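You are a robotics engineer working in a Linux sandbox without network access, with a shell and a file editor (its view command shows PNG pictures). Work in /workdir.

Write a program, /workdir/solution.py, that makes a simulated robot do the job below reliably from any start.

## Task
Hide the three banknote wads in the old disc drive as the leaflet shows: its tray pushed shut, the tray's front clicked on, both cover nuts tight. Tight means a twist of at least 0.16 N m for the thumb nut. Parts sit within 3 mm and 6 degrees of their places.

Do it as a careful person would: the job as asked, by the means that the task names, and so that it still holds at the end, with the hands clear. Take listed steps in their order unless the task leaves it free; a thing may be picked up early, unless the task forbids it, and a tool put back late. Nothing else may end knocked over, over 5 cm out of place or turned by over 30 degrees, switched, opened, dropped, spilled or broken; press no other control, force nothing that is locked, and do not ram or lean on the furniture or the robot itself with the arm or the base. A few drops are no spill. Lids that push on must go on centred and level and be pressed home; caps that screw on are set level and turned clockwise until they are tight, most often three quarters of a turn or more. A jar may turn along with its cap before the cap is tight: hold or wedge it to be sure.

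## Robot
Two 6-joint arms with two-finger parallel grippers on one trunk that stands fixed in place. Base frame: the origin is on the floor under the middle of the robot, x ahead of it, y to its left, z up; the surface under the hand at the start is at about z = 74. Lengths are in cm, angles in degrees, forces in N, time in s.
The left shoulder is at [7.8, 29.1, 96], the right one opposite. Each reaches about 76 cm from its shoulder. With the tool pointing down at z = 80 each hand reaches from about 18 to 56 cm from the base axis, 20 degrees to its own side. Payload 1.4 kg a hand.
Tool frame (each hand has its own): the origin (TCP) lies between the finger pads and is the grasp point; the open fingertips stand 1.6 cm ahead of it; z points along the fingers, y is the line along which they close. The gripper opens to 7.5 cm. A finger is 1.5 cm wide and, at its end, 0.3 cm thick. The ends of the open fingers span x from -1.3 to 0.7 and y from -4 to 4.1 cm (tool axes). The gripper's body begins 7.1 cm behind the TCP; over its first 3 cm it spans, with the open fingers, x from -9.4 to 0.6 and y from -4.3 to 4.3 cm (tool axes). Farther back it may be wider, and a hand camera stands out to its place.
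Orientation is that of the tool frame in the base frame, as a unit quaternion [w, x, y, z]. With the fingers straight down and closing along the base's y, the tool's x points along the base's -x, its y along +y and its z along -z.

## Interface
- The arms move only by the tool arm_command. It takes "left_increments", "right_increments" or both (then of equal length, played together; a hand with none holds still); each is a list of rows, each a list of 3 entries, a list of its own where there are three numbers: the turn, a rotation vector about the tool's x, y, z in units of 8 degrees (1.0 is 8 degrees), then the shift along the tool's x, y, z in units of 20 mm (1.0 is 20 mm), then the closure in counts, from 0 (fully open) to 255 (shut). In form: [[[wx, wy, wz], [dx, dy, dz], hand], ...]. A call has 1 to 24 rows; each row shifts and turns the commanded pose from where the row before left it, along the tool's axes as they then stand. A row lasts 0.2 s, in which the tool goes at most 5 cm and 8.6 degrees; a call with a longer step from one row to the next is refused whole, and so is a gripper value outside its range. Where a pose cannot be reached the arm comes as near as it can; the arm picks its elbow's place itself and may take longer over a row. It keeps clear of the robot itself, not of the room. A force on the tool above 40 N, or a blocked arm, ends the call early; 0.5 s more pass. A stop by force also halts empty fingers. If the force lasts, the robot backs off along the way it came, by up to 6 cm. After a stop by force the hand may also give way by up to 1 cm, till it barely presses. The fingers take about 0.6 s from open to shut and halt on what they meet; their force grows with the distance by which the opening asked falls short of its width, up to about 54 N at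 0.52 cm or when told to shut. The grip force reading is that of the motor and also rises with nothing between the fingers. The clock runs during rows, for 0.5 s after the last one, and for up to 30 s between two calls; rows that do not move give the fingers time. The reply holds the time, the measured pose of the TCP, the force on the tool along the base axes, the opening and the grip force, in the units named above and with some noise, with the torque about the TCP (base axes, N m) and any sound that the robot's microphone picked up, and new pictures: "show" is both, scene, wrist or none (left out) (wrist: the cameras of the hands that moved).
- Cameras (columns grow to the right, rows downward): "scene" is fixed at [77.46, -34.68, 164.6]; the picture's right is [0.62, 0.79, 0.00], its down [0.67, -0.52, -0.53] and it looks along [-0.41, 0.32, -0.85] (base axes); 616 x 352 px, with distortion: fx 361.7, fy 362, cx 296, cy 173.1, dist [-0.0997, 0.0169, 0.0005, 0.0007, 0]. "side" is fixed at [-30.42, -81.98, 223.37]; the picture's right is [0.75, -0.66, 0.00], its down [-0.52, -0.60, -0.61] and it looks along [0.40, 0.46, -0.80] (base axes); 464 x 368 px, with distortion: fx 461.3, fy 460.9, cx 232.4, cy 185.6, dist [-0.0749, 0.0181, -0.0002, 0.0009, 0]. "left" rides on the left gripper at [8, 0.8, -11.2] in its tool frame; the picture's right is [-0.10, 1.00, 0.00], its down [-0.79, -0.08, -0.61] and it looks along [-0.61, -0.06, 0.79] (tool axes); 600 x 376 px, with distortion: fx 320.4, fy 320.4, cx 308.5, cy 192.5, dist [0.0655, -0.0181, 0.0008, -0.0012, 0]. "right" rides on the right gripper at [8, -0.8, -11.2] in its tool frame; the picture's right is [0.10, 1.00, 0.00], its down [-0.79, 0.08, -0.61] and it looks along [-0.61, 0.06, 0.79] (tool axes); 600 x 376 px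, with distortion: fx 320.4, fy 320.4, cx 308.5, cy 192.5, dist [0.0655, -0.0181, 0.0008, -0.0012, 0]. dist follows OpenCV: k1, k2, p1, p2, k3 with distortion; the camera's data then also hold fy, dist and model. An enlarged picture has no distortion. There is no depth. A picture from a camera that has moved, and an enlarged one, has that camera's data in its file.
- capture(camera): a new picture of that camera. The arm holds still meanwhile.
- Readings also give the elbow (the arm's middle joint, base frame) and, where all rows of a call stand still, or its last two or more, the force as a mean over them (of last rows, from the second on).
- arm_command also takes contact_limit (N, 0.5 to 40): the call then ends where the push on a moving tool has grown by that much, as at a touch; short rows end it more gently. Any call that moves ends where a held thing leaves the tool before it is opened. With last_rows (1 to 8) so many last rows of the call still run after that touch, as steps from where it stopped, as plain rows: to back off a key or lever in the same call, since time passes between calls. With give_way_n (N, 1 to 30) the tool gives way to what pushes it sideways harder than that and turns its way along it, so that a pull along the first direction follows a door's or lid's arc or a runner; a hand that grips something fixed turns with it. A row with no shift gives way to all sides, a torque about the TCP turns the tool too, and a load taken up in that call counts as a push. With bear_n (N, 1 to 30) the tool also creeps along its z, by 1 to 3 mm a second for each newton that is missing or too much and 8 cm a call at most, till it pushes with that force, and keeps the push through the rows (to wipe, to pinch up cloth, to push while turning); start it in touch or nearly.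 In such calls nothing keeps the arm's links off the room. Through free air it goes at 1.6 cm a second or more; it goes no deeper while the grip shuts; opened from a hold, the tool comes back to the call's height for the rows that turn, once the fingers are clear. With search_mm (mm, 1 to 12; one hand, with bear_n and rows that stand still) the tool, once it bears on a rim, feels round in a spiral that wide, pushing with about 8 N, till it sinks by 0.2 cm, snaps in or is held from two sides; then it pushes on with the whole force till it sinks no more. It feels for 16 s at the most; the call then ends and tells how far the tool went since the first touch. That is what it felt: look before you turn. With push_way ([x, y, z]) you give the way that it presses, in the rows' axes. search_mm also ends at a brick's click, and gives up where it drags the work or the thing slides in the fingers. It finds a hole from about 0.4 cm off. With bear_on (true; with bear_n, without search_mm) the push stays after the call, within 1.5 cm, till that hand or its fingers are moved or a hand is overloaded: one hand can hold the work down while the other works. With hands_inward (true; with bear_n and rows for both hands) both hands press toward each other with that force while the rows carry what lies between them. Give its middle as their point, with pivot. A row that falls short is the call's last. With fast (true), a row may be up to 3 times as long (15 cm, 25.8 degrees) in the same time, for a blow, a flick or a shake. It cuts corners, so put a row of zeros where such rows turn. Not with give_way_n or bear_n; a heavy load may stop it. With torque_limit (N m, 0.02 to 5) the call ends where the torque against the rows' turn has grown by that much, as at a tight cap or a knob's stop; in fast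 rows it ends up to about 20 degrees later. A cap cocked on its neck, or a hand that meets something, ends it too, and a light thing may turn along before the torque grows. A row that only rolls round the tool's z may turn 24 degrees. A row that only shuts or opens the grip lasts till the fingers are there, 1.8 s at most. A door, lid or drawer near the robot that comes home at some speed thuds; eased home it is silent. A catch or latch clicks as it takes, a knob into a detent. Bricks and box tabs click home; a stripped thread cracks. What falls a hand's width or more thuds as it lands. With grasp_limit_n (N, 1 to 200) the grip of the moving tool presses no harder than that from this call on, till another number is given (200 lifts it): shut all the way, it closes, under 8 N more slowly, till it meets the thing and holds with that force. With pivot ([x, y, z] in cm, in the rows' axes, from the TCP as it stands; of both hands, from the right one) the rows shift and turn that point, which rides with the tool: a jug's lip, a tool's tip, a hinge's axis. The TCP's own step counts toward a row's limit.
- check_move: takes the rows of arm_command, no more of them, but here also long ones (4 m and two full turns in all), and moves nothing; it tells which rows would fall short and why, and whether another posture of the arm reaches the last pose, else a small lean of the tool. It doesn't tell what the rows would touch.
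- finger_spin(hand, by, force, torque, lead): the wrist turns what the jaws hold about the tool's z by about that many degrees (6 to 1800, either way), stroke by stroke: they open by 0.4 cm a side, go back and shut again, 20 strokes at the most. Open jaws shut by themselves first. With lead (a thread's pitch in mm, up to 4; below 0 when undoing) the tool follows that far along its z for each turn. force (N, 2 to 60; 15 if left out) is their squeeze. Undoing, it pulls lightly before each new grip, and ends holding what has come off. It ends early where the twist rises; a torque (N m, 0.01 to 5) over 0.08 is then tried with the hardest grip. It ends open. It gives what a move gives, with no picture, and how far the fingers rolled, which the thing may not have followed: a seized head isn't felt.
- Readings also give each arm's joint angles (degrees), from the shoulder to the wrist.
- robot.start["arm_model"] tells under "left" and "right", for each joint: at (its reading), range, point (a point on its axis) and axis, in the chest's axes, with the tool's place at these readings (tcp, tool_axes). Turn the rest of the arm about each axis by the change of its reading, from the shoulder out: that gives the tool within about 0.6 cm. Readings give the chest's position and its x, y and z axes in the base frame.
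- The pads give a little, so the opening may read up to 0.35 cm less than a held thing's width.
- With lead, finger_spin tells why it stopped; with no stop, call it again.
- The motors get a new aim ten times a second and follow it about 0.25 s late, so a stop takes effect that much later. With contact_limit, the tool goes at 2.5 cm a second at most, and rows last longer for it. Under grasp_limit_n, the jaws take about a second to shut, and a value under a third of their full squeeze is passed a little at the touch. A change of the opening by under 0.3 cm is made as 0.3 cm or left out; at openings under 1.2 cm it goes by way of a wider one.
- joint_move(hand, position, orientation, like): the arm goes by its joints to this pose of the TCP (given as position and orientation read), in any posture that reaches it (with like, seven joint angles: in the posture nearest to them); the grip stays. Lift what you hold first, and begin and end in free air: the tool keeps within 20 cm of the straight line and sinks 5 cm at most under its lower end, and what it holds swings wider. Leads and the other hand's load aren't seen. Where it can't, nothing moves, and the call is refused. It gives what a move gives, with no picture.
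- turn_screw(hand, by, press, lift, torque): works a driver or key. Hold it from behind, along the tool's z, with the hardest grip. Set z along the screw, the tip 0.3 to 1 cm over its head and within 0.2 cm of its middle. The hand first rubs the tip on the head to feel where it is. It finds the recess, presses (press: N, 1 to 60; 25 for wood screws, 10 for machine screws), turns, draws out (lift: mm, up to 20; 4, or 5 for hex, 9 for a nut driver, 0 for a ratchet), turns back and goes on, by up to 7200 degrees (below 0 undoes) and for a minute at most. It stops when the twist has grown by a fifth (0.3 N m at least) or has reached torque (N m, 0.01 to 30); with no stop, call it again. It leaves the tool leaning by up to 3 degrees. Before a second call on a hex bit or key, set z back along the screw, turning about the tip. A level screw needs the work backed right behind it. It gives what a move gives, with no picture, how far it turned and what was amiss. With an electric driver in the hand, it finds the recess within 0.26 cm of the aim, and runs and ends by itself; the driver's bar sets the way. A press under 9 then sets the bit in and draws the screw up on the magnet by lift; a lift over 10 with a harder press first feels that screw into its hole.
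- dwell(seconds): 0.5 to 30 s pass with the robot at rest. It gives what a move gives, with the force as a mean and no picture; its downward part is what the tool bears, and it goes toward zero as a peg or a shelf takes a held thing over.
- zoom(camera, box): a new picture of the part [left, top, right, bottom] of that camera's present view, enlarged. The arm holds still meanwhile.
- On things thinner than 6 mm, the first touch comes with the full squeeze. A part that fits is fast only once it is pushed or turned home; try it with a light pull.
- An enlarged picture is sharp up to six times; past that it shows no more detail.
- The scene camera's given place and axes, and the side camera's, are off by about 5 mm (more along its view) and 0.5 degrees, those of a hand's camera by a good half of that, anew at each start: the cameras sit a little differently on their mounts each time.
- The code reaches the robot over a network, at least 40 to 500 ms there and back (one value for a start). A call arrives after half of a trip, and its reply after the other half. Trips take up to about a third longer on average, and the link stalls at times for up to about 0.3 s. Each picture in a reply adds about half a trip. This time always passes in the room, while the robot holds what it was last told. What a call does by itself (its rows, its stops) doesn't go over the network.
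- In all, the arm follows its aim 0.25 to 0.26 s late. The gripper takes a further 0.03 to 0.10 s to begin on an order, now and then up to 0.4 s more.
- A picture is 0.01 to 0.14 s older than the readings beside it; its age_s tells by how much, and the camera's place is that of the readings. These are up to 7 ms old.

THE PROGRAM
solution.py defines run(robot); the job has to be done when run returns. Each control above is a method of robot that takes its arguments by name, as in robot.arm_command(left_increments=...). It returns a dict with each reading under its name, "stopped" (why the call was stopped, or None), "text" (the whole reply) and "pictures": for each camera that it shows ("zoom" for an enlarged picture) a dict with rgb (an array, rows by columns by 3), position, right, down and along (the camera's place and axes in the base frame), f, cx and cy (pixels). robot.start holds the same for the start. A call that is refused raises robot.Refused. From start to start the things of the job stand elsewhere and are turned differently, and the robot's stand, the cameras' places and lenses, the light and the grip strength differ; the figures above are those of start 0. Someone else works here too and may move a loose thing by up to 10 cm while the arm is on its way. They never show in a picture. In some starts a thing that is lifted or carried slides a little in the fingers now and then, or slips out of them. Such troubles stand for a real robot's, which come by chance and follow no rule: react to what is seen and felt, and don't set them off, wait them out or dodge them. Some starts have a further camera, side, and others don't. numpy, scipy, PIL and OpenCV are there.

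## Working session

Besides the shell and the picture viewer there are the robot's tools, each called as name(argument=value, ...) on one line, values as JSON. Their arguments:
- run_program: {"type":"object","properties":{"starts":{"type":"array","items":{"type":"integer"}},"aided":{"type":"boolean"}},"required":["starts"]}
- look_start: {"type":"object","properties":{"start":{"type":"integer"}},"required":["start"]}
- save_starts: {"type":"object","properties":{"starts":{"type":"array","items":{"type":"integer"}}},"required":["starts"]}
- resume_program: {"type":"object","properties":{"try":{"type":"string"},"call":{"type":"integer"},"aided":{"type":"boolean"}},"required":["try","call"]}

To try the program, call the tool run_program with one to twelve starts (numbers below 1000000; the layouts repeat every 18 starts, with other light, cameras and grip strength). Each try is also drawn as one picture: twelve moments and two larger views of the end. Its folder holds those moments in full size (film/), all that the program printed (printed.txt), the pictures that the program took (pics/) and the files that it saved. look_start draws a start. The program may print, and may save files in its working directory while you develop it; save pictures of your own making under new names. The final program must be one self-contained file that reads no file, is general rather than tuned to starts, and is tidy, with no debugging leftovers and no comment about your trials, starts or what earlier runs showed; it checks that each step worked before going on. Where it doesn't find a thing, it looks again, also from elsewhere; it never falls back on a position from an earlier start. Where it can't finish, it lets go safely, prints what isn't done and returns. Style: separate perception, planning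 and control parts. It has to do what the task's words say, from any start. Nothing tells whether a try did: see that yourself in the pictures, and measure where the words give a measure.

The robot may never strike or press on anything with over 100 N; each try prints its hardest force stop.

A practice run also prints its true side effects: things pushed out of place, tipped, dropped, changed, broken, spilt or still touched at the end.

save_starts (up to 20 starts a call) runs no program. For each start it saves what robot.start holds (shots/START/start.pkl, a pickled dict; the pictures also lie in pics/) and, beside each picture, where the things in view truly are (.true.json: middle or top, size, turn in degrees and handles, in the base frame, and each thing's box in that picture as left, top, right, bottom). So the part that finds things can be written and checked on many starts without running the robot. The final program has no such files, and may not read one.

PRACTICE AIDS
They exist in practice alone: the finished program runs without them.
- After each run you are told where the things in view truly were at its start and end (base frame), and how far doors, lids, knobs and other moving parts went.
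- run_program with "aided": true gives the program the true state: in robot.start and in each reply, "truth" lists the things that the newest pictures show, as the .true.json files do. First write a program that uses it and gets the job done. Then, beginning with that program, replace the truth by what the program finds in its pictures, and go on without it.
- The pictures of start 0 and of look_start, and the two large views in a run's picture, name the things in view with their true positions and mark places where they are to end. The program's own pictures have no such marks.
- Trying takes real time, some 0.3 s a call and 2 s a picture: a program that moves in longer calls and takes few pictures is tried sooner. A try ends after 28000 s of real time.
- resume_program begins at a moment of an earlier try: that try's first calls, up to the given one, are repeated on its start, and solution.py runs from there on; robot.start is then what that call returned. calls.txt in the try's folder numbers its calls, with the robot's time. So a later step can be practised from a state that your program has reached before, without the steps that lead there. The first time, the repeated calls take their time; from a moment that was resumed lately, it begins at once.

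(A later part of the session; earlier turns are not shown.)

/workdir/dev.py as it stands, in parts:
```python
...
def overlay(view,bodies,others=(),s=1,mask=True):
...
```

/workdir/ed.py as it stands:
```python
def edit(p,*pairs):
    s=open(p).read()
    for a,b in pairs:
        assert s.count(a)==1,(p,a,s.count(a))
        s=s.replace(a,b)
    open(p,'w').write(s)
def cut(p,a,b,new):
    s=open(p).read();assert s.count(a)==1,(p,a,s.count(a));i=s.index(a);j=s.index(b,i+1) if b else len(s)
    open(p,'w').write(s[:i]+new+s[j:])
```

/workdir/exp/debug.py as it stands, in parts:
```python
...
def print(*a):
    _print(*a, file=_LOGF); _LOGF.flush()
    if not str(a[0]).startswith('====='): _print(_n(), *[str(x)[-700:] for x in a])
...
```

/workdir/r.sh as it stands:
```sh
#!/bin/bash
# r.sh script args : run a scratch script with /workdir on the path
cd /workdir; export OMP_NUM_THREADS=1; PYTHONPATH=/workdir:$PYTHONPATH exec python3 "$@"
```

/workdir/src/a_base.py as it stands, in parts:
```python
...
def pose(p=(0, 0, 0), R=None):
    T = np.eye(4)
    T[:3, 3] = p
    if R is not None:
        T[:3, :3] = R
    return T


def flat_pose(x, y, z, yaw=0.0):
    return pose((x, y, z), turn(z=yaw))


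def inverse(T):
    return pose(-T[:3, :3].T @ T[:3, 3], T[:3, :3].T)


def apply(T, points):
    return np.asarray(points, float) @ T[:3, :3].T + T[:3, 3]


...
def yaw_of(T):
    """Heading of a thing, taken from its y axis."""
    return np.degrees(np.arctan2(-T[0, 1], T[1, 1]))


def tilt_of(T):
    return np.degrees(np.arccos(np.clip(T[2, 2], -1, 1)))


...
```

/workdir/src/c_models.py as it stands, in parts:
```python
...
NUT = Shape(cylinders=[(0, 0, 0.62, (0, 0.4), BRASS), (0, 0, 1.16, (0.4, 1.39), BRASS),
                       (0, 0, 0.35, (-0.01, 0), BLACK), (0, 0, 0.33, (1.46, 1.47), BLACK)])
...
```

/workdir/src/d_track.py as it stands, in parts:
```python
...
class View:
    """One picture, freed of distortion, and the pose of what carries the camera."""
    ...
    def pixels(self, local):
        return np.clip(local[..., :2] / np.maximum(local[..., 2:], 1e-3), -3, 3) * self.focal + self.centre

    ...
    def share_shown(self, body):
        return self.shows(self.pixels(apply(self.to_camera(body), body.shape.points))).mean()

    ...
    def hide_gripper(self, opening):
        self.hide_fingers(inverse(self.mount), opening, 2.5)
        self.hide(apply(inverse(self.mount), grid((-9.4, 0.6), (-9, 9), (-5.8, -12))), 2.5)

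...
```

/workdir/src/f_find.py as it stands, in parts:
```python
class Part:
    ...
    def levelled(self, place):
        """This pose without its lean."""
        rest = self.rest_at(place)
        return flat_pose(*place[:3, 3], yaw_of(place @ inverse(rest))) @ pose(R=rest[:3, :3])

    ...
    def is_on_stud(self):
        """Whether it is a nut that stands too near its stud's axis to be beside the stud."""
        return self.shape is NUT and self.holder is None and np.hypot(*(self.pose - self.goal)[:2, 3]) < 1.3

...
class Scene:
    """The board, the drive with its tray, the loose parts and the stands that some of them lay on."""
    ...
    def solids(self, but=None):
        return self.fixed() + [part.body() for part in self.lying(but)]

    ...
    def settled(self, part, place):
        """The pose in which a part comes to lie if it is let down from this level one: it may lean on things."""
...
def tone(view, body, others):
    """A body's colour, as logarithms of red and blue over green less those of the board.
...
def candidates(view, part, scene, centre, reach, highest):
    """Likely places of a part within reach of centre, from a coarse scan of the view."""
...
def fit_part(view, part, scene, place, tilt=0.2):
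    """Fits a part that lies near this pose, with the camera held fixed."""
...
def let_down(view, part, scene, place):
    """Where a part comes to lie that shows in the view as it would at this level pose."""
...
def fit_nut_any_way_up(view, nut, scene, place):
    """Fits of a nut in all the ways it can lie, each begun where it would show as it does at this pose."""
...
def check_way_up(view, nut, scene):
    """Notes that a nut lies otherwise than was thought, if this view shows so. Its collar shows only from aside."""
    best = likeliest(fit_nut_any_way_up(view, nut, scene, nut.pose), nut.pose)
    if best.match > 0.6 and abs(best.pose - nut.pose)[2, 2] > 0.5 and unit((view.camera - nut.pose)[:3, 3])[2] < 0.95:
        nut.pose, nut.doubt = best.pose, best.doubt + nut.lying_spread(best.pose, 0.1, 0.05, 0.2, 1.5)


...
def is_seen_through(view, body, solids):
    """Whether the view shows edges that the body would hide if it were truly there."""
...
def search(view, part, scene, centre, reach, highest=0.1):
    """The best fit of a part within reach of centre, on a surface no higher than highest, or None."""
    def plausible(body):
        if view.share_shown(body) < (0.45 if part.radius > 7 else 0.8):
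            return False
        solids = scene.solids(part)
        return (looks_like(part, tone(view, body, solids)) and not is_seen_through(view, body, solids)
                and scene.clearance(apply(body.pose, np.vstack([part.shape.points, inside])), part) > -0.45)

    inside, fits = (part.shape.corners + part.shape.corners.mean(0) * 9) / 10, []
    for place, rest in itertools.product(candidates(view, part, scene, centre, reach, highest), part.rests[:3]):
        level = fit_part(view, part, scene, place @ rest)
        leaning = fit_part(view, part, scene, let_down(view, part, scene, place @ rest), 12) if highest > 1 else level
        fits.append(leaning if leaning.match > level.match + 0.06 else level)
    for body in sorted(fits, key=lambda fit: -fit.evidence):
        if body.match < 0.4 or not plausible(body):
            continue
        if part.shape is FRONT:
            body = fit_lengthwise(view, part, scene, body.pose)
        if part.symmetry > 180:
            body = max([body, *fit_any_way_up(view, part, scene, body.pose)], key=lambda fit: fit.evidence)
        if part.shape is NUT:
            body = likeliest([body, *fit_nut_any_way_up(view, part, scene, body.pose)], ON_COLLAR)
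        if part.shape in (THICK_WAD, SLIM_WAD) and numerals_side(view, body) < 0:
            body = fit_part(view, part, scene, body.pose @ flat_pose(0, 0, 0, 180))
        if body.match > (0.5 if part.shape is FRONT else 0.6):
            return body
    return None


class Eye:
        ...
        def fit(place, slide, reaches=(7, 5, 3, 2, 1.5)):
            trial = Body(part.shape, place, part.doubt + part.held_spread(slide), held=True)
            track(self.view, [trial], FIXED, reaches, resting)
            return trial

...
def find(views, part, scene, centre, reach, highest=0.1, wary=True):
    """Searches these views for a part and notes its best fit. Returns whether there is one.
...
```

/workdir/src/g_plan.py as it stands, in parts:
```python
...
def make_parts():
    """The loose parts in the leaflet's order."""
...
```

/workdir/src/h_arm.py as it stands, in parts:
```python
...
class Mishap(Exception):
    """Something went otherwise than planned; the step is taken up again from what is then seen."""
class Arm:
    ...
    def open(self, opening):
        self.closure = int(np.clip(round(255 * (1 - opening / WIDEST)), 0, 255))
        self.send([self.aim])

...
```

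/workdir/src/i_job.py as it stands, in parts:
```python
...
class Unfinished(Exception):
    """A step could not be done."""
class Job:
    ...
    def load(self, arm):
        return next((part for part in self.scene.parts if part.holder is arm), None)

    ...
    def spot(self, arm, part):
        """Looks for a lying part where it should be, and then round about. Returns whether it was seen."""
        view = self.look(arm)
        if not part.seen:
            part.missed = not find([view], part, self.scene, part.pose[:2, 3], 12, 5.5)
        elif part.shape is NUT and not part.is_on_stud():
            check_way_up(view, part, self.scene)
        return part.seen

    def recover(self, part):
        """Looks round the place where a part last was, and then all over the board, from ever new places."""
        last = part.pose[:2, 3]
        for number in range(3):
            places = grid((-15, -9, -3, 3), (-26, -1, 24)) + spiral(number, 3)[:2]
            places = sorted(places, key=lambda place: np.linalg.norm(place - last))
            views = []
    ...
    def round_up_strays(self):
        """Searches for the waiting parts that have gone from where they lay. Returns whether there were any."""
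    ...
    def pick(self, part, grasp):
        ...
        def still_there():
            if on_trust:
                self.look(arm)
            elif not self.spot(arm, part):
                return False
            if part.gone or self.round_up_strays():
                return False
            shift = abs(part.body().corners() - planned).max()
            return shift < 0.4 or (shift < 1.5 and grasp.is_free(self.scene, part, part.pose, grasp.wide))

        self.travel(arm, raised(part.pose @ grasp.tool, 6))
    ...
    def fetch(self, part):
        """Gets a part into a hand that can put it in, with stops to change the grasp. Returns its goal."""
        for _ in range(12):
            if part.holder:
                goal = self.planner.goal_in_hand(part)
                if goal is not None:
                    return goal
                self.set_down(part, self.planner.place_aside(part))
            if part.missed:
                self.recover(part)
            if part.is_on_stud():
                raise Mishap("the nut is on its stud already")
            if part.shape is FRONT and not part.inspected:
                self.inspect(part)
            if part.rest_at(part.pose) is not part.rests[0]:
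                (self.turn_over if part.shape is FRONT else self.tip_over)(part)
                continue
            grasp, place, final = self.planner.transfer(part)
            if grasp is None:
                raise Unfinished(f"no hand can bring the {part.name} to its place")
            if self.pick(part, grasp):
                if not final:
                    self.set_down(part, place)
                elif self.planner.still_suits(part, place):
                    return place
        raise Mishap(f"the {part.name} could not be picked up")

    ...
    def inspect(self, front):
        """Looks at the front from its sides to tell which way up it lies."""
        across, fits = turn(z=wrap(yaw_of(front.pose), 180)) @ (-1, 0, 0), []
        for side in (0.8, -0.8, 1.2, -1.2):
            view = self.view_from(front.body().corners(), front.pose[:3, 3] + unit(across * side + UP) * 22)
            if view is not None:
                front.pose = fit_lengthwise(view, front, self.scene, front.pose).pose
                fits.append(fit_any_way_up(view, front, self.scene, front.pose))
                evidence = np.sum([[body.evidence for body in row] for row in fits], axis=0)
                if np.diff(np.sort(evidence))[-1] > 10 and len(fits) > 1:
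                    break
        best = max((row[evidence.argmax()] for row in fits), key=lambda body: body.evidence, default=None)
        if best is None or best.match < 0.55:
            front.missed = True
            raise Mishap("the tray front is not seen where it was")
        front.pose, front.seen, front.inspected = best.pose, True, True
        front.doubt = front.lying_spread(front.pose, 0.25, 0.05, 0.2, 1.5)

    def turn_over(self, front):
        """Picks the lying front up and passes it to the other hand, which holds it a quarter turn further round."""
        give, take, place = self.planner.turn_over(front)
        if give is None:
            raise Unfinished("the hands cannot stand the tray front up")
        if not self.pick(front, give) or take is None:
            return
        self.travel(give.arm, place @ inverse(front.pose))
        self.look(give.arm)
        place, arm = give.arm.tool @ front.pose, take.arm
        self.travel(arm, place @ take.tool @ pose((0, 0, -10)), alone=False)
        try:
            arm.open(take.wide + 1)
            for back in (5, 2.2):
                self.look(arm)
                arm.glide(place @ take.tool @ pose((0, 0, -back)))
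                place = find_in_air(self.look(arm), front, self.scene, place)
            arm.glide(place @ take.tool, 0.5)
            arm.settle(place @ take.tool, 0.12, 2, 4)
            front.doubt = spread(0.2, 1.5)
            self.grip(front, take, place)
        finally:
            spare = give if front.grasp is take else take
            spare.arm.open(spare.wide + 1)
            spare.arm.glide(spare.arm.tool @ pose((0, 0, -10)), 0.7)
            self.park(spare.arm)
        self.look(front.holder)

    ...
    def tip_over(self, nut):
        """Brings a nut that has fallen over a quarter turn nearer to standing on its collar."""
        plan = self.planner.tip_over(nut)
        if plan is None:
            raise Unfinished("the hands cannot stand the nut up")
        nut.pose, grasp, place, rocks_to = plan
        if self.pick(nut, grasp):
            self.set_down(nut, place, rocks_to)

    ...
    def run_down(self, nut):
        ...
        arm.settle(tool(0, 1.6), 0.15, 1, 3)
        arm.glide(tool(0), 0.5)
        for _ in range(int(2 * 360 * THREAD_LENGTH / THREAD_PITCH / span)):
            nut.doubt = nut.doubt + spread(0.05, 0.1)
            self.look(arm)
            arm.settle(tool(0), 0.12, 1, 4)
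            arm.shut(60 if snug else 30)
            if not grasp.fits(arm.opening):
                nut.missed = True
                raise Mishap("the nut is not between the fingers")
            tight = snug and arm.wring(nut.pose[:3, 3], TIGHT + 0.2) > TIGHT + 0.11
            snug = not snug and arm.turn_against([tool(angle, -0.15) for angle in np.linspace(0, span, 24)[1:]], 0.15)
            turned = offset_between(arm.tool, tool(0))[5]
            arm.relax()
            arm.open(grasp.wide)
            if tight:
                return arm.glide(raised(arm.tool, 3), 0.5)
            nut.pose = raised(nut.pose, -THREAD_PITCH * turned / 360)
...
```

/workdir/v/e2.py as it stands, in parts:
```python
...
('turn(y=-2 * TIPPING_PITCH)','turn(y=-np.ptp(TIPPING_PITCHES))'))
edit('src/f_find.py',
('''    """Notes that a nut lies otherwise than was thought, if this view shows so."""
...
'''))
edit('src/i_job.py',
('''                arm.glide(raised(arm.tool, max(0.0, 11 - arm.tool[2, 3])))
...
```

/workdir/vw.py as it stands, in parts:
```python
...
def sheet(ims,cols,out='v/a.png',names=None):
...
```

```bash
cd /workdir; cut -c1-210 runs/045_start122/log.txt | tail -60
```

```text
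  21        settle [-11.48 19.50 1.64 y-37.9 t179.8] 0.09 2.00 -> None (4) [-0.05  0.   -0.05 -0.06  0.09 -0.12]
  22        shut 15 -> None (1) (5.05, 13.3)
  24        look left 0.85 [-0.04 -0.02 -0.04  0.07  0.04 -0.14] wad*:0.91/70[-11.24 19.47 2.34 y142.1 t0.4] wad:0.89/20 front:0.89/85 cover:0.89/52
  24      pick  -> True (15) 
  24      set_down thick wad [-13.00 21.00 0.00 y-90.0 t0.0]
  27        look left 0.83 [-0.08  0.09 -0.01  0.12  0.14  0.33] wad*:0.93/71[-13.45 21.10 1.76 y-89.5 t0.6] wad:0.88/42 cover:0.86/58
  28        settle [-13.01 21.08 2.56 y90.0 t179.7] 0.15 4.12 3 -> None (1) [-0.04  0.14 -0.26  0.1   0.18  0.02]
  32        lower [-13.01 21.08 1.61 y90.0 t179.7] 0 0.50 -> 0.01 (4) [-0.04  0.06 -0.01  0.07 -0.2   0.02]
  32        release thick wad [-13.00 21.00 0.00 y-90.0 t0.0]
  35        look left 0.90 [0.   0.01 0.03 0.03 0.05 0.02] wad:0.96/107[-12.95 20.94 -0.07 y-90.0 t0.4] wad:0.93/92 cover:0.85/71
  35      transfer thick wad -> (<left p30 h-0 w5.08> [0.00 -4.40 0.22 y-0.0 t0.0] True) (0) 
  35      pick thick wad <left p30 h-0 w5.08>
  40        look left 0.78 [-0.02 -0.03  0.02  0.07 -0.2  -0.17] wad:0.96/93[-12.94 20.91 -0.08 y-90.1 t0.2] card:0.13/0 wad:0.56/19 front:0.77/43 cover:0.94/32 nut:0.69/6 nut:0.70/7
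  40        round_up_strays 
  40        round_up_strays  -> False (0) 
  42        look left 0.78 [ 0.02  0.04 -0.    0.01 -0.08  0.08] wad:0.95/105[-12.93 20.86 -0.08 y-90.2 t0.1] wad:0.48/18 front:0.73/36 cover:0.94/34 nut:0.51/6 nut:0.70/7
  42        round_up_strays 
  42        round_up_strays  -> False (0) 
  46        settle [-12.93 21.41 3.57 y-90.2 t150.1] 0.15 -> None (3) [-0.05  0.05 -0.14  0.09  0.12  0.07]
  48        look left 0.81 [-0.02 -0.01  0.02 -0.   -0.02 -0.01] wad:0.94/101[-12.94 20.84 -0.08 y-90.3 t0.1] wad:0.89/36 wad:0.38/3 front:0.73/32 cover:0.94/35 nut:0.48/6 nut:0.64/7
  48        round_up_strays 
  48        round_up_strays  -> False (0) 
  48        settle [-12.93 21.39 1.77 y-90.3 t150.0] 0.09 2.00 -> None (0) [ 0.07 -0.03 -0.16 -0.04 -0.03 -0.08]
  49        shut 15 -> None (1) (5.02, 12.8)
  51        look left 0.67 [ 0.01  0.01 -0.01  0.02 -0.02  0.04] wad*:0.93/74[-12.76 20.82 2.55 y-90.2 t0.4] wad:0.52/18 front:0.72/33 cover:0.94/34 nut:0.50/6 nut:0.73/7
  51      pick  -> True (16) 
  51    fetch  -> [0.00 -4.40 0.22 y-0.0 t0.0] (42) 
  51    insert thick wad [0.00 -4.40 0.22 y-0.0 t0.0] 0.17
  51      line_up thick wad [0.00 -4.40 0.22 y-0.0 t0.0]
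  54        look left 0.74 [-0.14 -0.07 -0.02  0.06 -0.17 -0.21] wad*:0.86/74[-0.24 -4.39 3.45 y-0.3 t0.4]
  55        settle [-0.57 -4.37 4.42 y0.1 t150.3] 0.15 4.12 3 -> None (1) [ 0.11  0.   -0.24 -0.15 -0.23  0.14]
  56        look left 0.76 [-0.08 -0.1   0.02  0.02 -0.04 -0.17] wad*:0.89/74[-0.17 -4.50 2.65 y-0.3 t0.2]
  59        settle [-0.56 -4.38 3.07 y0.1 t150.4] 0.15 4.12 3 -> None (3) [ 0.03 -0.06  0.1  -0.13 -0.42 -0.04]
  60        look left 0.72 [-0.01 -0.04 -0.02  0.07 -0.02 -0.07] wad*:0.87/62[0.10 -4.40 0.94 y-0.1 t0.2]
  69        settle [-0.56 -4.38 3.07 y0.1 t150.4] 0.06 4.12 -> None (9) [ 0.02  0.01 -0.02 -0.2  -0.41 -0.11]
  70        look left 0.71 [ 0.06  0.08  0.06  0.03 -0.11  0.15] wad*:0.79/74[0.02 -4.29 1.10 y0.3 t0.5]
  71        settle [-0.56 -4.37 3.07 y0.1 t150.4] 0.06 4.12 -> None (1) [ 0.01  0.05 -0.04  0.01 -0.41  0.01]
  72        look left 0.72 [-0.03 -0.07 -0.04 -0.05 -0.01 -0.11] wad*:0.77/74[0.04 -4.41 1.12 y0.2 t0.4]
  82      lower [-0.56 -4.37 2.12 y0.1 t150.4] 4.12 -> -0.02 (10) [ 0.08  0.18  0.02  0.4  -0.25  0.2 ]
  82    insert  -> True (31) 
  82    release thick wad [0.00 -4.40 0.22 y-0.0 t0.0]
  84    trace left thick wad
  85      look left 0.75 [-0.09  0.11 -0.2   0.13  0.17  0.09] wad:0.91/99[0.00 -4.49 0.18 y0.2 t0.0]
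===== 2 second thick wad into its pocket call 85 cpu 78
  85  seat thick wad
  85    fetch thick wad
  85      transfer thick wad -> (<left p20 h-0 w5.08> [0.00 2.60 0.22 y-0.0 t0.0] True) (0) 
  85      pick thick wad <left p20 h-0 w5.08>
  88        look left 0.85 [ 0.   -0.02 -0.04 -0.05 -0.    0.1 ] wad:0.94/107[-12.71 30.56 -0.07 y0.0 t0.1] cover:0.96/95
  88        round_up_strays 
  88        round_up_strays  -> False (0) 
  90        look left 0.52 [-0.03  0.   -0.02 -0.05  0.08  0.09] wad:0.00/107[-12.71 30.56 -0.07 y0.0 t0.1] cover:0.93/79
  90        find (View) thick wad Scene [-12.71  30.56] 12 5.50 -> True (0) ('[-11.58 23.07 -0.22 y-84.5 t9.1]', array([ 0.08, -0.6 ], dtype=float32))
  90        round_up_strays 
  90        round_up_strays  -> False (0) 
  90      pick  -> False (5) 
  90      transfer thick wad -> (None None True) (0) 
Stopped: no hand can bring the thick wad to its place. Not done: second thick wad into its pocket; circuit card onto its posts; tray pushed shut; slim wad into the tray; tray front clicked on; cover on; first n
  90  clear_hands 
end 91 cpu 80 MB 235
```

```bash
cd /workdir && awk '$1>=420 && $1<=438' runs/045_start121/log.txt | cut -c1-200; echo ....; awk '$1>=488 && $1<=505' runs/045_start124/log.txt | cut -c1-200; echo ....; awk '$1>=502 && $1<=538' runs/045_start110/log.txt | cut -c1-200
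```

```text
 420        look right 0.64 [-0.11  0.03 -0.02  0.02  0.15  0.14] cover:0.60/21 nut:0.77/28[-15.09 4.62 1.46 y90.0 t180.0]
 420    start_thread thumb nut
 420      fetch thumb nut
 420        transfer thumb nut -> (<left p5 h-120 w2.3> [-5.20 8.70 4.38 y60.0 t0.0] True) (0) 
 420        pick thumb nut <left p5 h-120 w2.3>
 424          look left 0.68 [-0.01  0.08 -0.06  0.19  0.02 -0.01] front:0.75/16 cover:0.93/34 nut:0.08/30[-15.15 4.63 0.01 y-0.0 t0.0]
 424          find (View) thumb nut Scene [-15.09   4.62] 12 5.50 -> False (0) ('[-15.09 4.62 0.00 y-0.0 t0.0]', array([ 0.38, -1.31], dtype=float32))
 424        pick  -> False (4) 
 424        recover thumb nut
 424          view_from [[-19.43  -8.38   0.  ] [-19.43  17.62   0.  ] [-10.76  -8.38   0.  ] [-10.76  17.62   0.  ]] [-24.75   4.62  24.14] None
 427            look left 0.76 [ 0.04 -0.    0.   -0.03 -0.06  0.06] front:0.63/13 cover:0.88/60 nut:0.63/4
 427          view_from  -> View (3) 
 427          find (View) thumb nut Scene (-15.09 4.62) (14 21) 5.50 -> True (0) ('[-15.22 4.98 -0.00 y-0.0 t0.0]', array([ 0.38, -1.31], dtype=float32))
 427        transfer thumb nut -> (<left p5 h-120 w2.3> [-5.20 8.70 4.38 y60.0 t0.0] True) (0) 
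 427        pick thumb nut <left p5 h-120 w2.3>
 430          look left 0.73 [-0.04  0.03 -0.03  0.08  0.09 -0.03] front:0.76/16 cover:0.93/34 nut:0.38/30[-15.04 5.07 -0.01 y-0.0 t0.0]
 430          round_up_strays 
 430          round_up_strays  -> False (0) 
 432          look left 0.80 [ 0.06  0.02  0.02  0.01 -0.1   0.2 ] cover:0.93/28 nut:0.72/35[-14.97 5.05 -0.02 y-0.0 t0.0]
 432          round_up_strays 
 432          round_up_strays  -> False (0) 
 435          settle [-14.92 5.14 3.71 y-120.0 t175.0] 0.15 -> None (2) [ 0.03  0.03 -0.07 -0.12 -0.05 -0.08]
 437          look left 0.79 [-0.03 -0.03 -0.    0.01  0.04 -0.04] cover:0.92/24 nut:0.67/37[-14.97 5.09 -0.04 y-0.0 t0.0]
 437          round_up_strays 
 437          round_up_strays  -> False (0) 
 438          settle [-14.92 5.17 1.89 y-120.0 t175.0] 0.09 2.00 -> None (1) [ 0.02  0.08 -0.11 -0.08  0.07  0.01]
....
 488        look right 0.72 [-0.03  0.03 -0.01  0.02 -0.    0.09] cover:0.74/29 nut:0.80/36[-14.87 4.72 1.48 y90.0 t180.0]
 488    start_thread thumb nut
 488      fetch thumb nut
 488        transfer thumb nut -> (<left p10 h-120 w2.3> [-5.20 8.70 4.38 y60.0 t0.0] True) (0) 
 488        pick thumb nut <left p10 h-120 w2.3>
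 492          look left 0.68 [-0.01 -0.02 -0.07  0.11  0.06 -0.03] front:0.72/24 cover:0.92/35 nut:0.31/31[-14.82 4.74 -0.02 y0.0 t0.0]
 492          find (View) thumb nut Scene [-14.87   4.72] 12 5.50 -> False (0) ('[-14.87 4.72 0.00 y-0.0 t0.0]', array([ 0.38, -1.24], dtype=float32))
 492        pick  -> False (4) 
 492        recover thumb nut
 492          view_from [[-19.2   -8.28   0.  ] [-19.2   17.72   0.  ] [-10.53  -8.28   0.  ] [-10.53  17.72   0.  ]] [-24.52   4.72  24.14] None
 495            look left 0.83 [-0.04 -0.05 -0.04 -0.03  0.05 -0.12] front:0.66/11 cover:0.90/77 nut:0.87/24
 495          view_from  -> View (3) 
 495          find (View) thumb nut Scene (-14.87 4.72) (14 21) 5.50 -> True (0) ('[-14.93 4.88 -0.21 y-0.0 t4.1]', array([ 0.38, -1.24], dtype=float32))
 495        transfer thumb nut -> (<left p10 h-120 w2.3> [-5.20 8.70 4.38 y60.0 t0.0] True) (0) 
 495        pick thumb nut <left p10 h-120 w2.3>
 498          look left 0.71 [ 0.06  0.02 -0.03  0.04 -0.05 -0.04] front:0.78/16 cover:0.81/60 nut:0.39/31[-14.83 4.91 -0.25 y-0.0 t3.0]
 498          round_up_strays 
 498          round_up_strays  -> False (0) 
 500          look left 0.74 [-0.05 -0.02 -0.04 -0.01  0.05 -0.07] cover:0.91/28 nut:0.57/35[-14.82 4.88 -0.23 y0.1 t4.1]
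 500          round_up_strays 
 500          round_up_strays  -> False (0) 
 501          settle [-14.59 5.09 3.52 y-120.0 t166.6] 0.15 -> None (0) [ 0.08  0.01 -0.14 -1.76 -0.07  0.  ]
 503          look left 0.77 [-0.02  0.01  0.    0.04  0.02  0.  ] cover:0.90/26 nut:0.74/37[-14.79 4.89 -0.25 y0.1 t3.1]
 503          round_up_strays 
 503          round_up_strays  -> False (0) 
....
 502        look right 0.71 [-0.01 -0.04 -0.06 -0.    0.03 -0.02] front:0.67/37 cover:0.81/81 nut:0.82/37[-11.11 4.93 1.48 y0.0 t180.0]
 502    start_thread thumb nut
 502      fetch thumb nut
 502        transfer thumb nut -> (<left p5 h-120 w2.3> [-5.20 8.70 4.38 y30.0 t0.0] True) (0) 
 502        pick thumb nut <left p5 h-120 w2.3>
 506          look left 0.72 [-0.01 -0.05  0.   -0.01 -0.03  0.03] front:0.74/32 cover:0.92/69 nut:0.22/29[-10.95 4.93 -0.05 y0.0 t0.0]
 506          find (View) thumb nut Scene [-11.11   4.93] 12 5.50 -> False (0) ('[-11.11 4.93 0.00 y-0.0 t0.0]', array([ 0.41, -1.23], dtype=float32))
 506        pick  -> False (4) 
 506        recover thumb nut
 506          view_from [[-15.44  -8.07   0.  ] [-15.44  17.93   0.  ] [ -6.77  -8.07   0.  ] [ -6.77  17.93   0.  ]] [-20.76   4.93  24.14] None
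 510            look right 0.75 [ 0.08 -0.17 -0.08 -0.4  -0.1  -0.14] front:0.67/41 cover:0.88/100
 510          view_from  -> View (4) 
 510          find (View) thumb nut Scene (-11.11 4.93) (14 21) 5.50 -> True (0) ('[-10.97 4.91 -0.00 y0.0 t0.0]', array([ 0.41, -1.23], dtype=float32))
 510        transfer thumb nut -> (<left p5 h-150 w2.3> [-5.20 8.70 4.38 y60.0 t0.0] True) (0) 
 510        pick thumb nut <left p5 h-150 w2.3>
 514          look left 0.79 [ 0.   -0.02 -0.01 -0.01 -0.    0.01] front:0.31/2 cover:0.92/33 nut:0.67/31[-10.69 4.97 -0.02 y-0.0 t0.0] nut:0.81/23
 514          round_up_strays 
 514          round_up_strays  -> False (0) 
 517          look left 0.75 [-0.04 -0.07  0.02 -0.04 -0.01 -0.05] cover:0.90/47 nut:0.63/31[-10.64 4.97 -0.03 y-0.0 t0.0]
 517          round_up_strays 
 517          round_up_strays  -> False (0) 
 519          settle [-10.56 5.02 3.70 y-150.0 t175.0] 0.15 -> None (1) [0.02 0.09 0.04 0.17 0.24 0.11]
 521          look left 0.72 [ 0.04  0.03 -0.01  0.02 -0.01  0.07] cover:0.87/43 nut:0.56/28[-10.63 4.97 -0.04 y-0.0 t0.0]
 521          round_up_strays 
 521          round_up_strays  -> False (0) 
 523          settle [-10.55 5.02 1.89 y-150.0 t175.0] 0.09 2.00 -> None (2) [-0.06  0.01  0.02  0.25  0.25  0.04]
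 524          shut 60 -> None (1) (2.27, 60.7)
 526          look left 0.78 [-0.02 -0.09  0.02 -0.13 -0.02 -0.13] cover:0.89/48 nut*:0.61/25[-10.69 5.01 2.15 y-0.2 t0.6]
 526        pick  -> True (16) 
 526      fetch  -> [-5.20 8.70 4.38 y60.0 t0.0] (24) 
 526      line_up thumb nut [-5.20 8.70 4.38 y60.0 t0.0]
 527        STOPPED stopped in row 7 (left hand): the held thing left the tool; the commanded pose is now the measured one
 527  regroup 
 528  screw_on thumb nut
 528    recover thumb nut
 528      view_from [[-13.7   -7.18   0.  ] [-13.7   18.82   0.  ] [ -5.03  -7.18   0.  ] [ -5.03  18.82   0.  ]] [-19.02   5.82  24.14] None
 532        look right 0.74 [-0.02 -0.06  0.01 -0.1   0.06 -0.08] front:0.66/59 cover:0.89/106
 532      view_from  -> View (4) 
 532      find (View) thumb nut Scene (-9.36 5.82) (14 21) 5.50 -> True (0) ('[-11.03 5.03 -0.00 y-0.0 t0.0]', array([ 0.41, -1.23], dtype=float32))
 532    start_thread thumb nut
 532      fetch thumb nut
 532        transfer thumb nut -> (<left p5 h-150 w2.3> [-5.20 8.70 4.38 y60.0 t0.0] True) (0) 
 532        pick thumb nut <left p5 h-150 w2.3>
 537          look left 0.78 [ 0.03  0.04 -0.01  0.08 -0.06  0.08] front:0.26/2 cover:0.92/33 nut:0.63/30[-10.82 5.05 -0.02 y-0.0 t0.0] nut:0.80/23
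 537          round_up_strays 
 537          round_up_strays  -> False (0) 
 537        pick  -> False (5) 
 537        tip_over thumb nut
 537          pick thumb nut <left p-28 h-0 w2.3>
```

```bash
cd /workdir && cat > v/p2.py <<'EOF'
from dev import *
ims=[]
for run,n,c in (('045_start121',424,(-15.09,4.62)),('045_start124',492,(-14.87,4.72)),('045_start110',506,(-11.11,4.93)),('045_start121',427,(-15.09,4.62)),('045_start121',432,(-15.09,4.62)),('045_start121',437,(-15.09,4.62))):
    R=pickle.load(open(f'runs/{run}/rec.pkl','rb'));L=[L for L in R['log'] if L['n']==n][0]
    pic=R['calls'][L['k']][2]['pictures'][L['arm']]
    v=View(pic,L['carrier'],L['mount']);v.hide_gripper(L['opening']);S=Scene(make_parts());S.tray_out=0
    for p,s in zip(S.parts,R['check'][8]['parts']): vars(p).update(s)
    i=min((6,7),key=lambda i:0 if any(k==i and np.hypot(*(T[:2,3]-c))<1 for k,T,*_ in L['notes']) else 1);nut=S.parts[i];nut.pose=flat_pose(*c,0)
    C=candidates(v,nut,S,np.array(c),12,5.5);print(run,n,[T[:3,3] for T in C])
    for T in C[:2]:
        for r in nut.rests[:3]:
            b=fit_part(v,nut,S,T@r);print('   ',b.pose[:3,3],'%.2f %.1f'%(b.match,b.seen),v.share_shown(b),tone(v,b,S.solids(nut)),is_seen_through(v,b,S.solids(nut)))
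    fits=fit_nut_any_way_up(v,nut,S,nut.pose)
    best=[max([b for b in fits if abs(b.pose-r)[2,2]<.5],key=lambda b:b.evidence) for r in nut.rests[:3]]
    print('  any',[(round(b.evidence,1),round(b.match,2)) for b in best],best[1].pose[:3,3])
    x,y=v.pixels(apply(inverse(v.camera),np.r_[c,.7])).astype(int)
    ims+= [cv2.resize(np.pad(overlay(v,b,mask=False),((50,50),(50,50),(0,0)))[y:y+100,x:x+100],None,fx=3,fy=3) for b in ([],best[1:2])]
sheet(ims,6)
EOF
./r.sh v/p2.py
```

```text
045_start121 424 [array([-15.09,   5.12,  -0.  ]), array([-14.42,   5.63,   0.  ]), array([-7.93, -8.01, -0.  ]), array([ -5.88, -14.85,   0.  ]), array([-6.34, -8.01,  4.35]), array([ -4.97, -15.08,  -0.  ])]
    [-15.     5.13   0.  ] 0.41 30.7 1.0 [ 0.44 -1.01] False
    [-15.06   5.08   1.47] 0.55 30.3 1.0 [ 0.47 -1.07] False
    [-15.99   5.19   1.16] 0.28 26.7 1.0 [ 0.43 -0.92] False
    [-14.59   5.57  -0.  ] 0.30 31.5 1.0 [ 0.56 -0.64] False
    [-14.64   5.49   1.47] 0.30 31.2 1.0 [ 0.6  -0.48] False
    [-15.47   5.8    1.16] 0.20 27.6 1.0 [ 0.56 -0.78] False
  any [(np.float64(-0.1), np.float64(0.45)), (np.float64(2.5), np.float64(0.53)), (np.float64(-1.9), np.float64(0.38))] [-15.06   5.08   1.47]
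045_start124 492 [array([-14.87,   4.88,   0.  ]), array([ -2.65, -15.73,  -0.  ]), array([-6.65, -7.95,  4.35]), array([ -4.43, -15.28,  -0.  ]), array([ -1.98, -15.28,   0.  ]), array([-7.98, -7.95,  0.  ])]
    [-14.74   4.93   0.  ] 0.46 31.8 1.0 [ 0.39 -0.8 ] False
    [-14.84   4.84   1.47] 0.57 31.3 1.0 [ 0.38 -0.89] False
    [-15.72   5.03   1.16] 0.33 28.6 1.0 [ 0.38 -0.8 ] False
    [ -2.65 -15.72  -0.  ] 0.00 0.6 0.9602272727272727 None False
    [ -2.65 -15.73   1.47] 0.00 0.0 0.9772727272727273 None False
    [ -3.55 -15.73   1.16] 0.00 3.6 0.9772727272727273 None False
  any [(np.float64(0.4), np.float64(0.46)), (np.float64(4.2), np.float64(0.59)), (np.float64(-0.7), np.float64(0.43))] [-14.84   4.84   1.47]
045_start110 506 [array([-10.94,   4.93,   0.  ]), array([ -2.63, -14.82,   0.  ]), array([-3.32, -8.15,  4.28]), array([-9.9,  5.8, -0. ]), array([ -4.3 , -14.97,   0.  ]), array([-0.53, -0.64,  5.46])]
    [-10.79   5.02  -0.  ] 0.46 29.7 1.0 [ 0.38 -0.8 ] False
    [-10.82   4.99   1.47] 0.41 29.4 1.0 [ 0.37 -0.93] False
    [-11.85   4.97   1.16] 0.29 25.9 1.0 [ 0.36 -0.72] False
    [ -2.64 -14.5   -0.  ] 0.52 2.4 1.0 None False
    [ -2.63 -14.82   1.47] 0.00 0.0 1.0 None False
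    [ -3.53 -14.82   1.16] 0.00 3.9 1.0 None False
  any [(np.float64(0.4), np.float64(0.46)), (np.float64(-1.3), np.float64(0.41)), (np.float64(-1.9), np.float64(0.38))] [-10.82   4.99   1.47]
045_start121 427 [array([-15.09,   5.04,   0.  ]), array([-8.18, -8.9 , -0.  ]), array([-8.11,  8.94,  0.73]), array([-5.14, -1.86,  4.34]), array([-1.9 , -2.4 ,  4.31]), array([-8.15,  9.67,  0.73])]
    [-15.22   4.98  -0.  ] 0.77 23.8 1.0 [ 0.45 -1.58] False
    [-15.11   4.99   1.47] 0.77 23.6 1.0 [ 0.45 -1.6 ] False
    [-16.04   4.98   1.16] 0.53 20.0 1.0 [ 0.45 -1.71] False
    [-8.38 -8.79 -0.  ] 0.33 19.1 1.0 [ 0.18 -0.39] False
    [-8.29 -9.22  1.47] 0.34 19.1 1.0 [ 0.14 -0.4 ] False
    [-8.72 -9.2   1.16] 0.41 18.8 1.0 [ 0.37 -0.44] False
  any [(np.float64(7.7), np.float64(0.77)), (np.float64(7.2), np.float64(0.76)), (np.float64(4.3), np.float64(0.64))] [-15.11   4.98   1.47]
045_start121 432 [array([-14.95,   4.9 ,   0.  ]), array([-7.93, -7.83,  0.  ]), array([-7.93, -6.67, -0.  ]), array([-13.96,   6.18,  -0.  ]), array([-24.22,   9.1 ,  -0.8 ]), array([-7.93, -5.9 , -0.  ])]
    [-14.96   5.06  -0.  ] 0.71 34.9 1.0 [ 0.54 -1.71] False
    [-15.05   4.92   1.47] 0.80 34.3 1.0 [ 0.57 -1.71] False
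    [-15.89   5.15   1.16] 0.39 30.3 1.0 [ 0.55 -1.78] False
    [-8.03 -7.98  0.  ] 0.15 21.0 0.9772727272727273 [ 0.13 -0.15] True
    [-7.83 -7.53  1.47] 0.16 22.4 1.0 [ 0.08 -0.07] True
    [-8.72 -8.    1.16] 0.25 13.2 1.0 [ 0.27 -0.27] True
  any [(np.float64(9.3), np.float64(0.71)), (np.float64(11.9), np.float64(0.8)), (np.float64(0.6), np.float64(0.47))] [-15.05   4.92   1.47]
045_start121 437 [array([-14.96,   5.01,   0.  ]), array([-23.97,   5.76,  -0.8 ]), array([-8.43, -8.83, -0.  ]), array([-35.91,   9.55,  -0.8 ]), array([-7.92, -6.26,  0.  ]), array([-13.92,   6.18,  -0.  ])]
    [-14.95   5.12  -0.01] 0.66 36.8 1.0 [ 0.58 -1.82] False
    [-15.07   4.92   1.47] 0.80 36.0 1.0 [ 0.59 -1.84] False
    [-15.78   5.31   1.16] 0.39 33.8 1.0 [ 0.58 -1.88] False
    [-24.08   5.74  -0.8 ] 0.23 29.0 1.0 [ 0.19 -0.34] False
    [-24.36   5.59   0.67] 0.21 31.6 1.0 [ 0.19 -0.35] False
    [-24.74   5.98   0.36] 0.22 30.0 1.0 [ 0.19 -0.35] False
  any [(np.float64(7.8), np.float64(0.66)), (np.float64(12.7), np.float64(0.8)), (np.float64(2.6), np.float64(0.52))] [-15.07   4.92   1.47]
```

View /workdir/v/a.png

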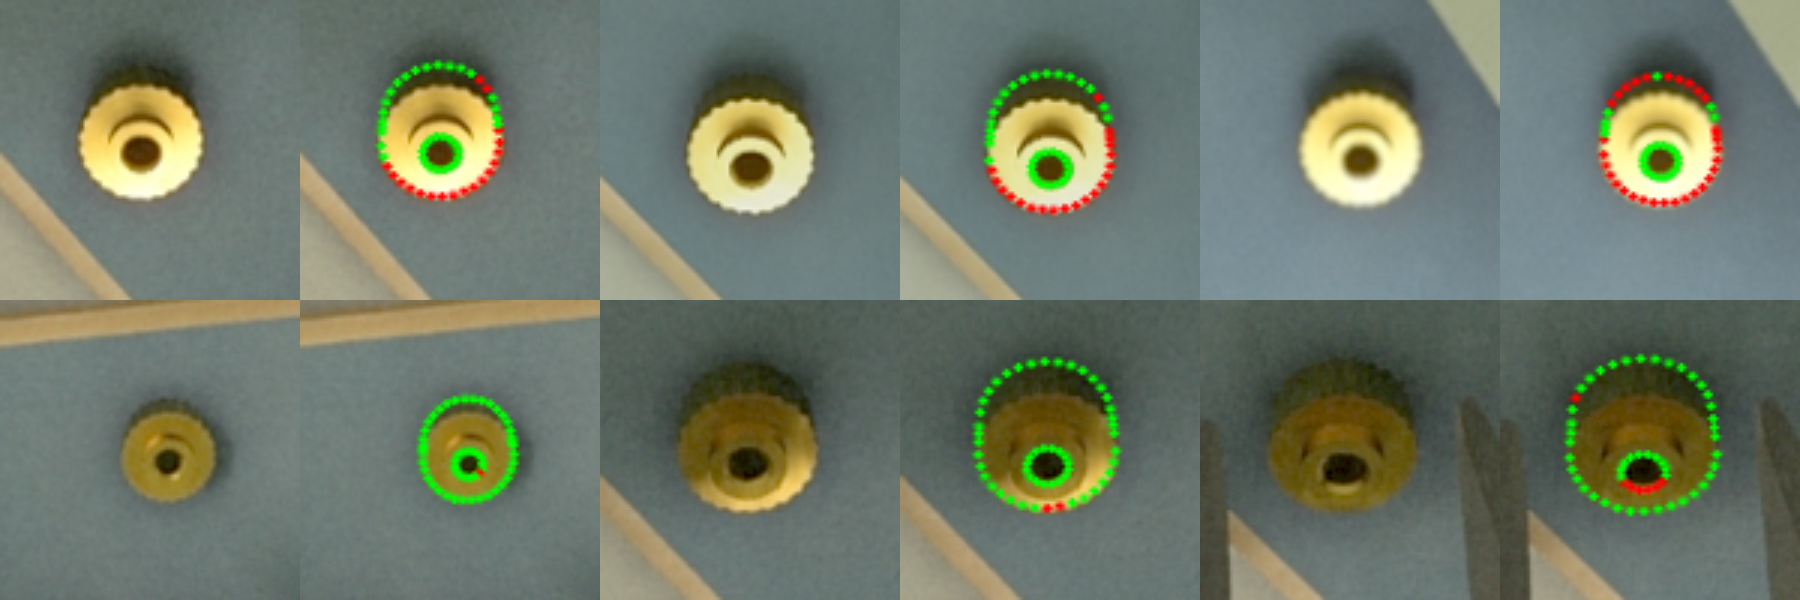

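```bash
cd /workdir && cat > v/p3.py <<'EOF'
from dev import *
R=pickle.load(open('runs/045_start122/rec.pkl','rb'));L=[L for L in R['log'] if L['n']==90][0]
pic=R['calls'][L['k']][2]['pictures'][L['arm']]
v=View(pic,L['carrier'],L['mount']);v.hide_gripper(L['opening']);S=Scene(make_parts())
for p,s in zip(S.parts,R['check'][2]['parts']): vars(p).update(s)
w=S.parts[1];f=lambda T:f'[{T[0,3]:.2f} {T[1,3]:.2f} {T[2,3]:.2f} y{yaw_of(T):.1f} t{tilt_of(T):.1f}]'
for T in candidates(v,w,S,np.array((-12.71,30.56)),12,5.5)+[flat_pose(-11.3,22.9,0,-1)]:
    for b in (fit_part(v,w,S,T),fit_part(v,w,S,let_down(v,w,S,T),12)):
        print(f(T),f(b.pose),'%.2f %.0f'%(b.match,b.seen),'%.2f'%v.share_shown(b),tone(v,b,S.solids(w)),f(S.settled(w,w.levelled(b.pose))))
b=search(v,w,S,np.array((-12.71,30.56)),12,5.5)
sheet([overlay(v,[b]),overlay(v,[fit_part(v,w,S,flat_pose(-11.3,22.9,0,-1))])],2)
EOF
./r.sh v/p3.py
```

```text
[-11.33 22.79 0.00 y-0.0 t0.0] [-11.36 22.89 -0.02 y-0.3 t0.0] 0.84 74 0.69 [ 0.06 -0.58] [-11.36 22.89 0.00 y-0.3 t0.0]
[-11.33 22.79 0.00 y-0.0 t0.0] [-11.24 22.78 -0.14 y-0.4 t0.5] 0.95 54 0.68 [ 0.07 -0.57] [-11.24 22.78 0.00 y-0.4 t0.0]
[-4.62 19.52 1.35 y9.0 t0.0] [-4.53 19.48 1.35 y4.2 t0.0] 0.73 33 0.30 [ 0.21 -0.25] [-4.53 19.48 1.35 y4.2 t0.0]
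[-4.62 19.52 1.35 y9.0 t0.0] [-4.72 19.68 1.57 y4.8 t2.0] 0.77 34 0.30 [ 0.21 -0.25] [-4.72 19.68 1.35 y4.8 t0.0]
[-5.36 20.01 1.35 y99.0 t0.0] [-5.28 20.12 1.35 y94.2 t0.0] 0.73 32 0.30 [ 0.21 -0.25] [-5.28 20.12 1.35 y94.2 t0.0]
[-5.36 20.01 1.35 y99.0 t0.0] [-5.33 20.20 1.48 y95.5 t2.5] 0.75 33 0.30 [ 0.22 -0.25] [-5.33 20.20 1.35 y95.5 t0.0]
[-5.40 31.45 1.36 y81.0 t0.0] [-5.22 31.50 1.36 y87.1 t0.0] 0.28 83 1.00 [ 0.22 -0.31] [-5.22 31.50 1.36 y87.1 t0.0]
[-5.40 31.45 1.36 y81.0 t0.0] [-5.62 31.51 0.94 y81.5 t12.9] 0.43 65 0.96 [ 0.22 -0.32] [-5.62 31.51 1.31 y80.6 t25.1]
[-12.02 23.48 -0.00 y90.0 t0.0] [-12.07 23.64 -0.00 y89.1 t0.0] 0.46 95 0.90 [-0.06 -0.45] [-12.07 23.64 0.00 y89.1 t0.0]
[-12.02 23.48 -0.00 y90.0 t0.0] [-12.00 23.57 0.09 y92.5 t4.9] 0.56 91 0.90 [-0.01 -0.49] [-12.00 23.57 0.00 y92.5 t0.0]
[-4.51 32.34 1.36 y171.0 t0.0] [-4.46 32.27 1.36 y179.1 t0.0] 0.30 77 1.00 [ 0.22 -0.3 ] [-4.46 32.27 1.36 y179.1 t0.0]
[-4.51 32.34 1.36 y171.0 t0.0] [-4.34 32.18 1.64 y177.6 t5.2] 0.35 83 1.00 [ 0.22 -0.3 ] [-4.34 32.18 1.36 y177.6 t0.0]
[-11.30 22.90 0.00 y-1.0 t0.0] [-11.36 22.89 -0.02 y-0.3 t0.0] 0.84 74 0.69 [ 0.06 -0.58] [-11.36 22.89 0.00 y-0.3 t0.0]
[-11.30 22.90 0.00 y-1.0 t0.0] [-11.24 22.78 -0.14 y-0.4 t0.5] 0.95 54 0.68 [ 0.07 -0.57] [-11.24 22.78 0.00 y-0.4 t0.0]
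```

View /workdir/v/a.png

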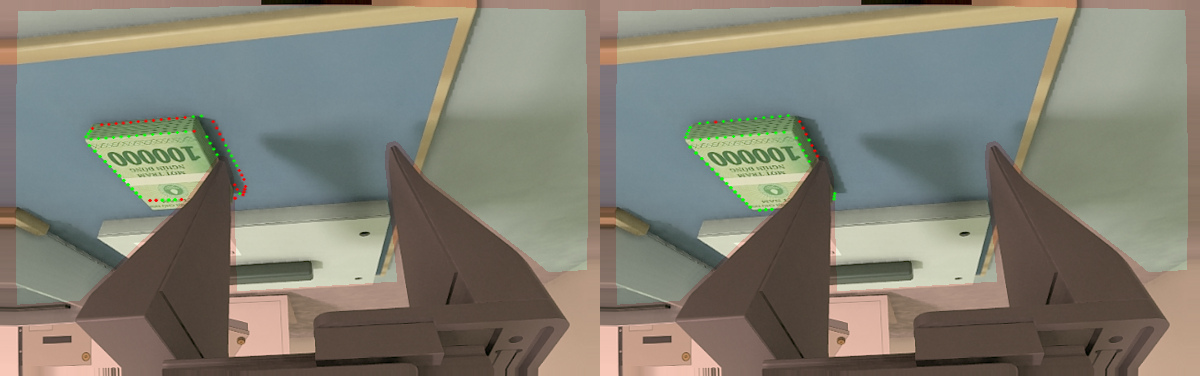

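```bash
cd /workdir && cp -r src old/src_ctx17a && cat > v/e3.py <<'EOF'
from ed import edit
edit('src/f_find.py',
('''        if view.share_shown(body) < (0.45 if part.radius > 7 else 0.8):
            return False
''','''        if any(fit.evidence >= body.evidence and np.hypot(*(fit.pose - body.pose)[:2, 3]) < 2 for fit in half_hidden):
            return False
'''),
('''    for body in sorted(fits, key=lambda fit: -fit.evidence):
        if body.match < 0.4 or''','''    half_hidden = [fit for fit in fits if view.share_shown(fit) < (0.45 if part.radius > 7 else 0.8)]
    for body in sorted(fits, key=lambda fit: -fit.evidence):
        if body.match < 0.4 or'''))
edit('src/i_job.py',
('''        elif part.shape is NUT and not part.is_on_stud():
            check_way_up(view, part, self.scene)
        return part.seen
''','''        return part.seen

    @staticmethod
    def mislaid(part, reason):
        """A mishap after which the part is searched for anew."""
        part.missed = True
        return Mishap(reason)
'''),
('''            if part.gone or self.round_up_strays():
                return False
''','''            if part.gone or self.round_up_strays():
                return False
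            if part.shape is NUT and not part.is_on_stud():
                check_way_up(self.eyes[arm].view, part, self.scene)
'''),
('''raise Unfinished(f"no hand can bring the {part.name} to its place")''','''raise self.mislaid(part, f"no hand can bring the {part.name} to its place")'''),
('''            front.missed = True
            raise Mishap("the tray front is not seen where it was")''','''            raise self.mislaid(front, "the tray front is not seen where it was")'''),
('''raise Unfinished("the hands cannot stand the tray front up")''','''raise self.mislaid(front, "the hands cannot stand the tray front up")'''),
('''raise Unfinished("the hands cannot stand the nut up")''','''raise self.mislaid(nut, "the hands cannot stand the nut up")'''),
('''                nut.missed = True
                raise Mishap("the nut is not between the fingers")''','''                raise self.mislaid(nut, "the nut is not between the fingers")'''))
EOF
./r.sh v/e3.py; cat t_find.py; ./r.sh v/p3.py 2>&1 | tail -2
```

```text
from dev import *
class R: pass
for s in map(int,sys.argv[1:]):
    st=start(s);T=truth(s);O=np.r_[[x for x in T if x['name']=='old disc drive'][0]['centre'][:2],74.8]
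    t=time.time();S=Scene(make_parts());r=R();r.start=st
    W,m=locate_board(st['pictures']['scene'],S)
    arms=[Arm(r,h,W) for h in ('left','right')];E=[Eye(a,S,st['pictures'][a.name]) for a in arms]
    ok=[e.look(st['pictures'][e.arm.name]) for e in E];o=[f'{m:.2f} '+' '.join('%.2f'%e.match for e in E)]
    for i in (5,2,0,1,3,4,6,7):
        p=S.parts[i]
        for e in E:
            if e.find(p,(-3.5,-3),(20,42)):break
        else: o.append(p.name+' NONE');continue
        k=min(T,key=lambda x:np.linalg.norm(np.array(x['centre'][:2])-O[:2]-p.pose[:2,3]));d=p.pose[:3,3]-np.r_[np.array(k['centre'][:2])-O[:2],0]
        n=p.name.split()[-1]
        x=f"{n}{'' if n in k['name'] and np.hypot(*d[:2])<1 else ' WRONG '+str(p.pose[:3,3].round())} {np.hypot(*d[:2]):.1f} z{d[2]:.1f}"
        if n!='nut':x+=f" y{wrap(yaw_of(p.pose)-k.get('yaw',0)-90):.0f}"
        if n=='front':x+=f" t{tilt_of(p.pose):.0f}/{k.get('tilt')} {p.tone}"
        if n=='wad':x+=f" {k['name'][0]}{p.tone}"
        o.append(x)
    print(s,round(time.time()-t),' | '.join(o),flush=True)
                                           ^^^^^^^
AttributeError: 'NoneType' object has no attribute 'shape'
```

```bash
cd /workdir && cat > t_surv.py <<'EOF'
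# replays the survey's views of recorded runs and compares with what was found then
from dev import *
for run in sys.argv[1:]:
    R=pickle.load(open(f'runs/{run}/rec.pkl','rb'));C=R['check'][1];views=[]
    for L in R['log']:
        if L['n']>C['n'] or not L['ok']: continue
        pic=(R['calls'][L['k']][2] if L['k']>=0 else R['start'])['pictures'][L['arm']]
        v=View(pic,L['carrier'],L['mount']);v.hide_gripper(L['opening']);views.append(v)
    S=Scene(make_parts());first,second,card,slim,front,cover,*nuts=S.parts;t=time.time();o=[]
    for vs in (views[:4],views[4:]):
        for p in (cover,card,first,second,slim,front,*nuts):
            if p.pose is None: find(vs,p,S,(-3.5,-3),(20,42))
    for p in S.parts:
        if p.pose is None: o.append(p.name+' NONE');continue
        d=min(np.linalg.norm((q['pose']-p.pose)[:2,3])+np.linalg.norm((q['pose']-p.pose)[2,:3]) for q in C['parts'])
        if d>0.15: o.append(f'{p.name} {d:.2f} t{tilt_of(p.pose):.0f}')
    print(run,len(views),round(time.time()-t),o,flush=True)
EOF
(./r.sh t_surv.py $(cd runs; ls -d 042_start10[2-9] 042_start110) > v/o1.txt 2>&1 &  ./r.sh t_surv.py $(cd runs; ls -d 042_start11[1-3] 043_start11[4-9]) > v/o2.txt 2>&1; wait); cat v/o1.txt v/o2.txt
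```

```text
Traceback (most recent call last):
  File "/workdir/t_surv.py", line 7, in <module>
    pic=(R['calls'][L['k']][2] if L['k']>=0 else R['start'])['pictures'][L['arm']]
        ~~~~~~~~~~~~~~~~~~~~~~~~~~~~~~~~~~~~~~~~~~~~~~~~~~~~~~~~~~~~~~~~^^^^^^^^^^
KeyError: 'left'
Traceback (most recent call last):
  File "/workdir/t_surv.py", line 7, in <module>
    pic=(R['calls'][L['k']][2] if L['k']>=0 else R['start'])['pictures'][L['arm']]
        ~~~~~~~~~~~~~~~~~~~~~~~~~~~~~~~~~~~~~~~~~~~~~~~~~~~~~~~~~~~~~~~~^^^^^^^^^^
KeyError: 'left'
```

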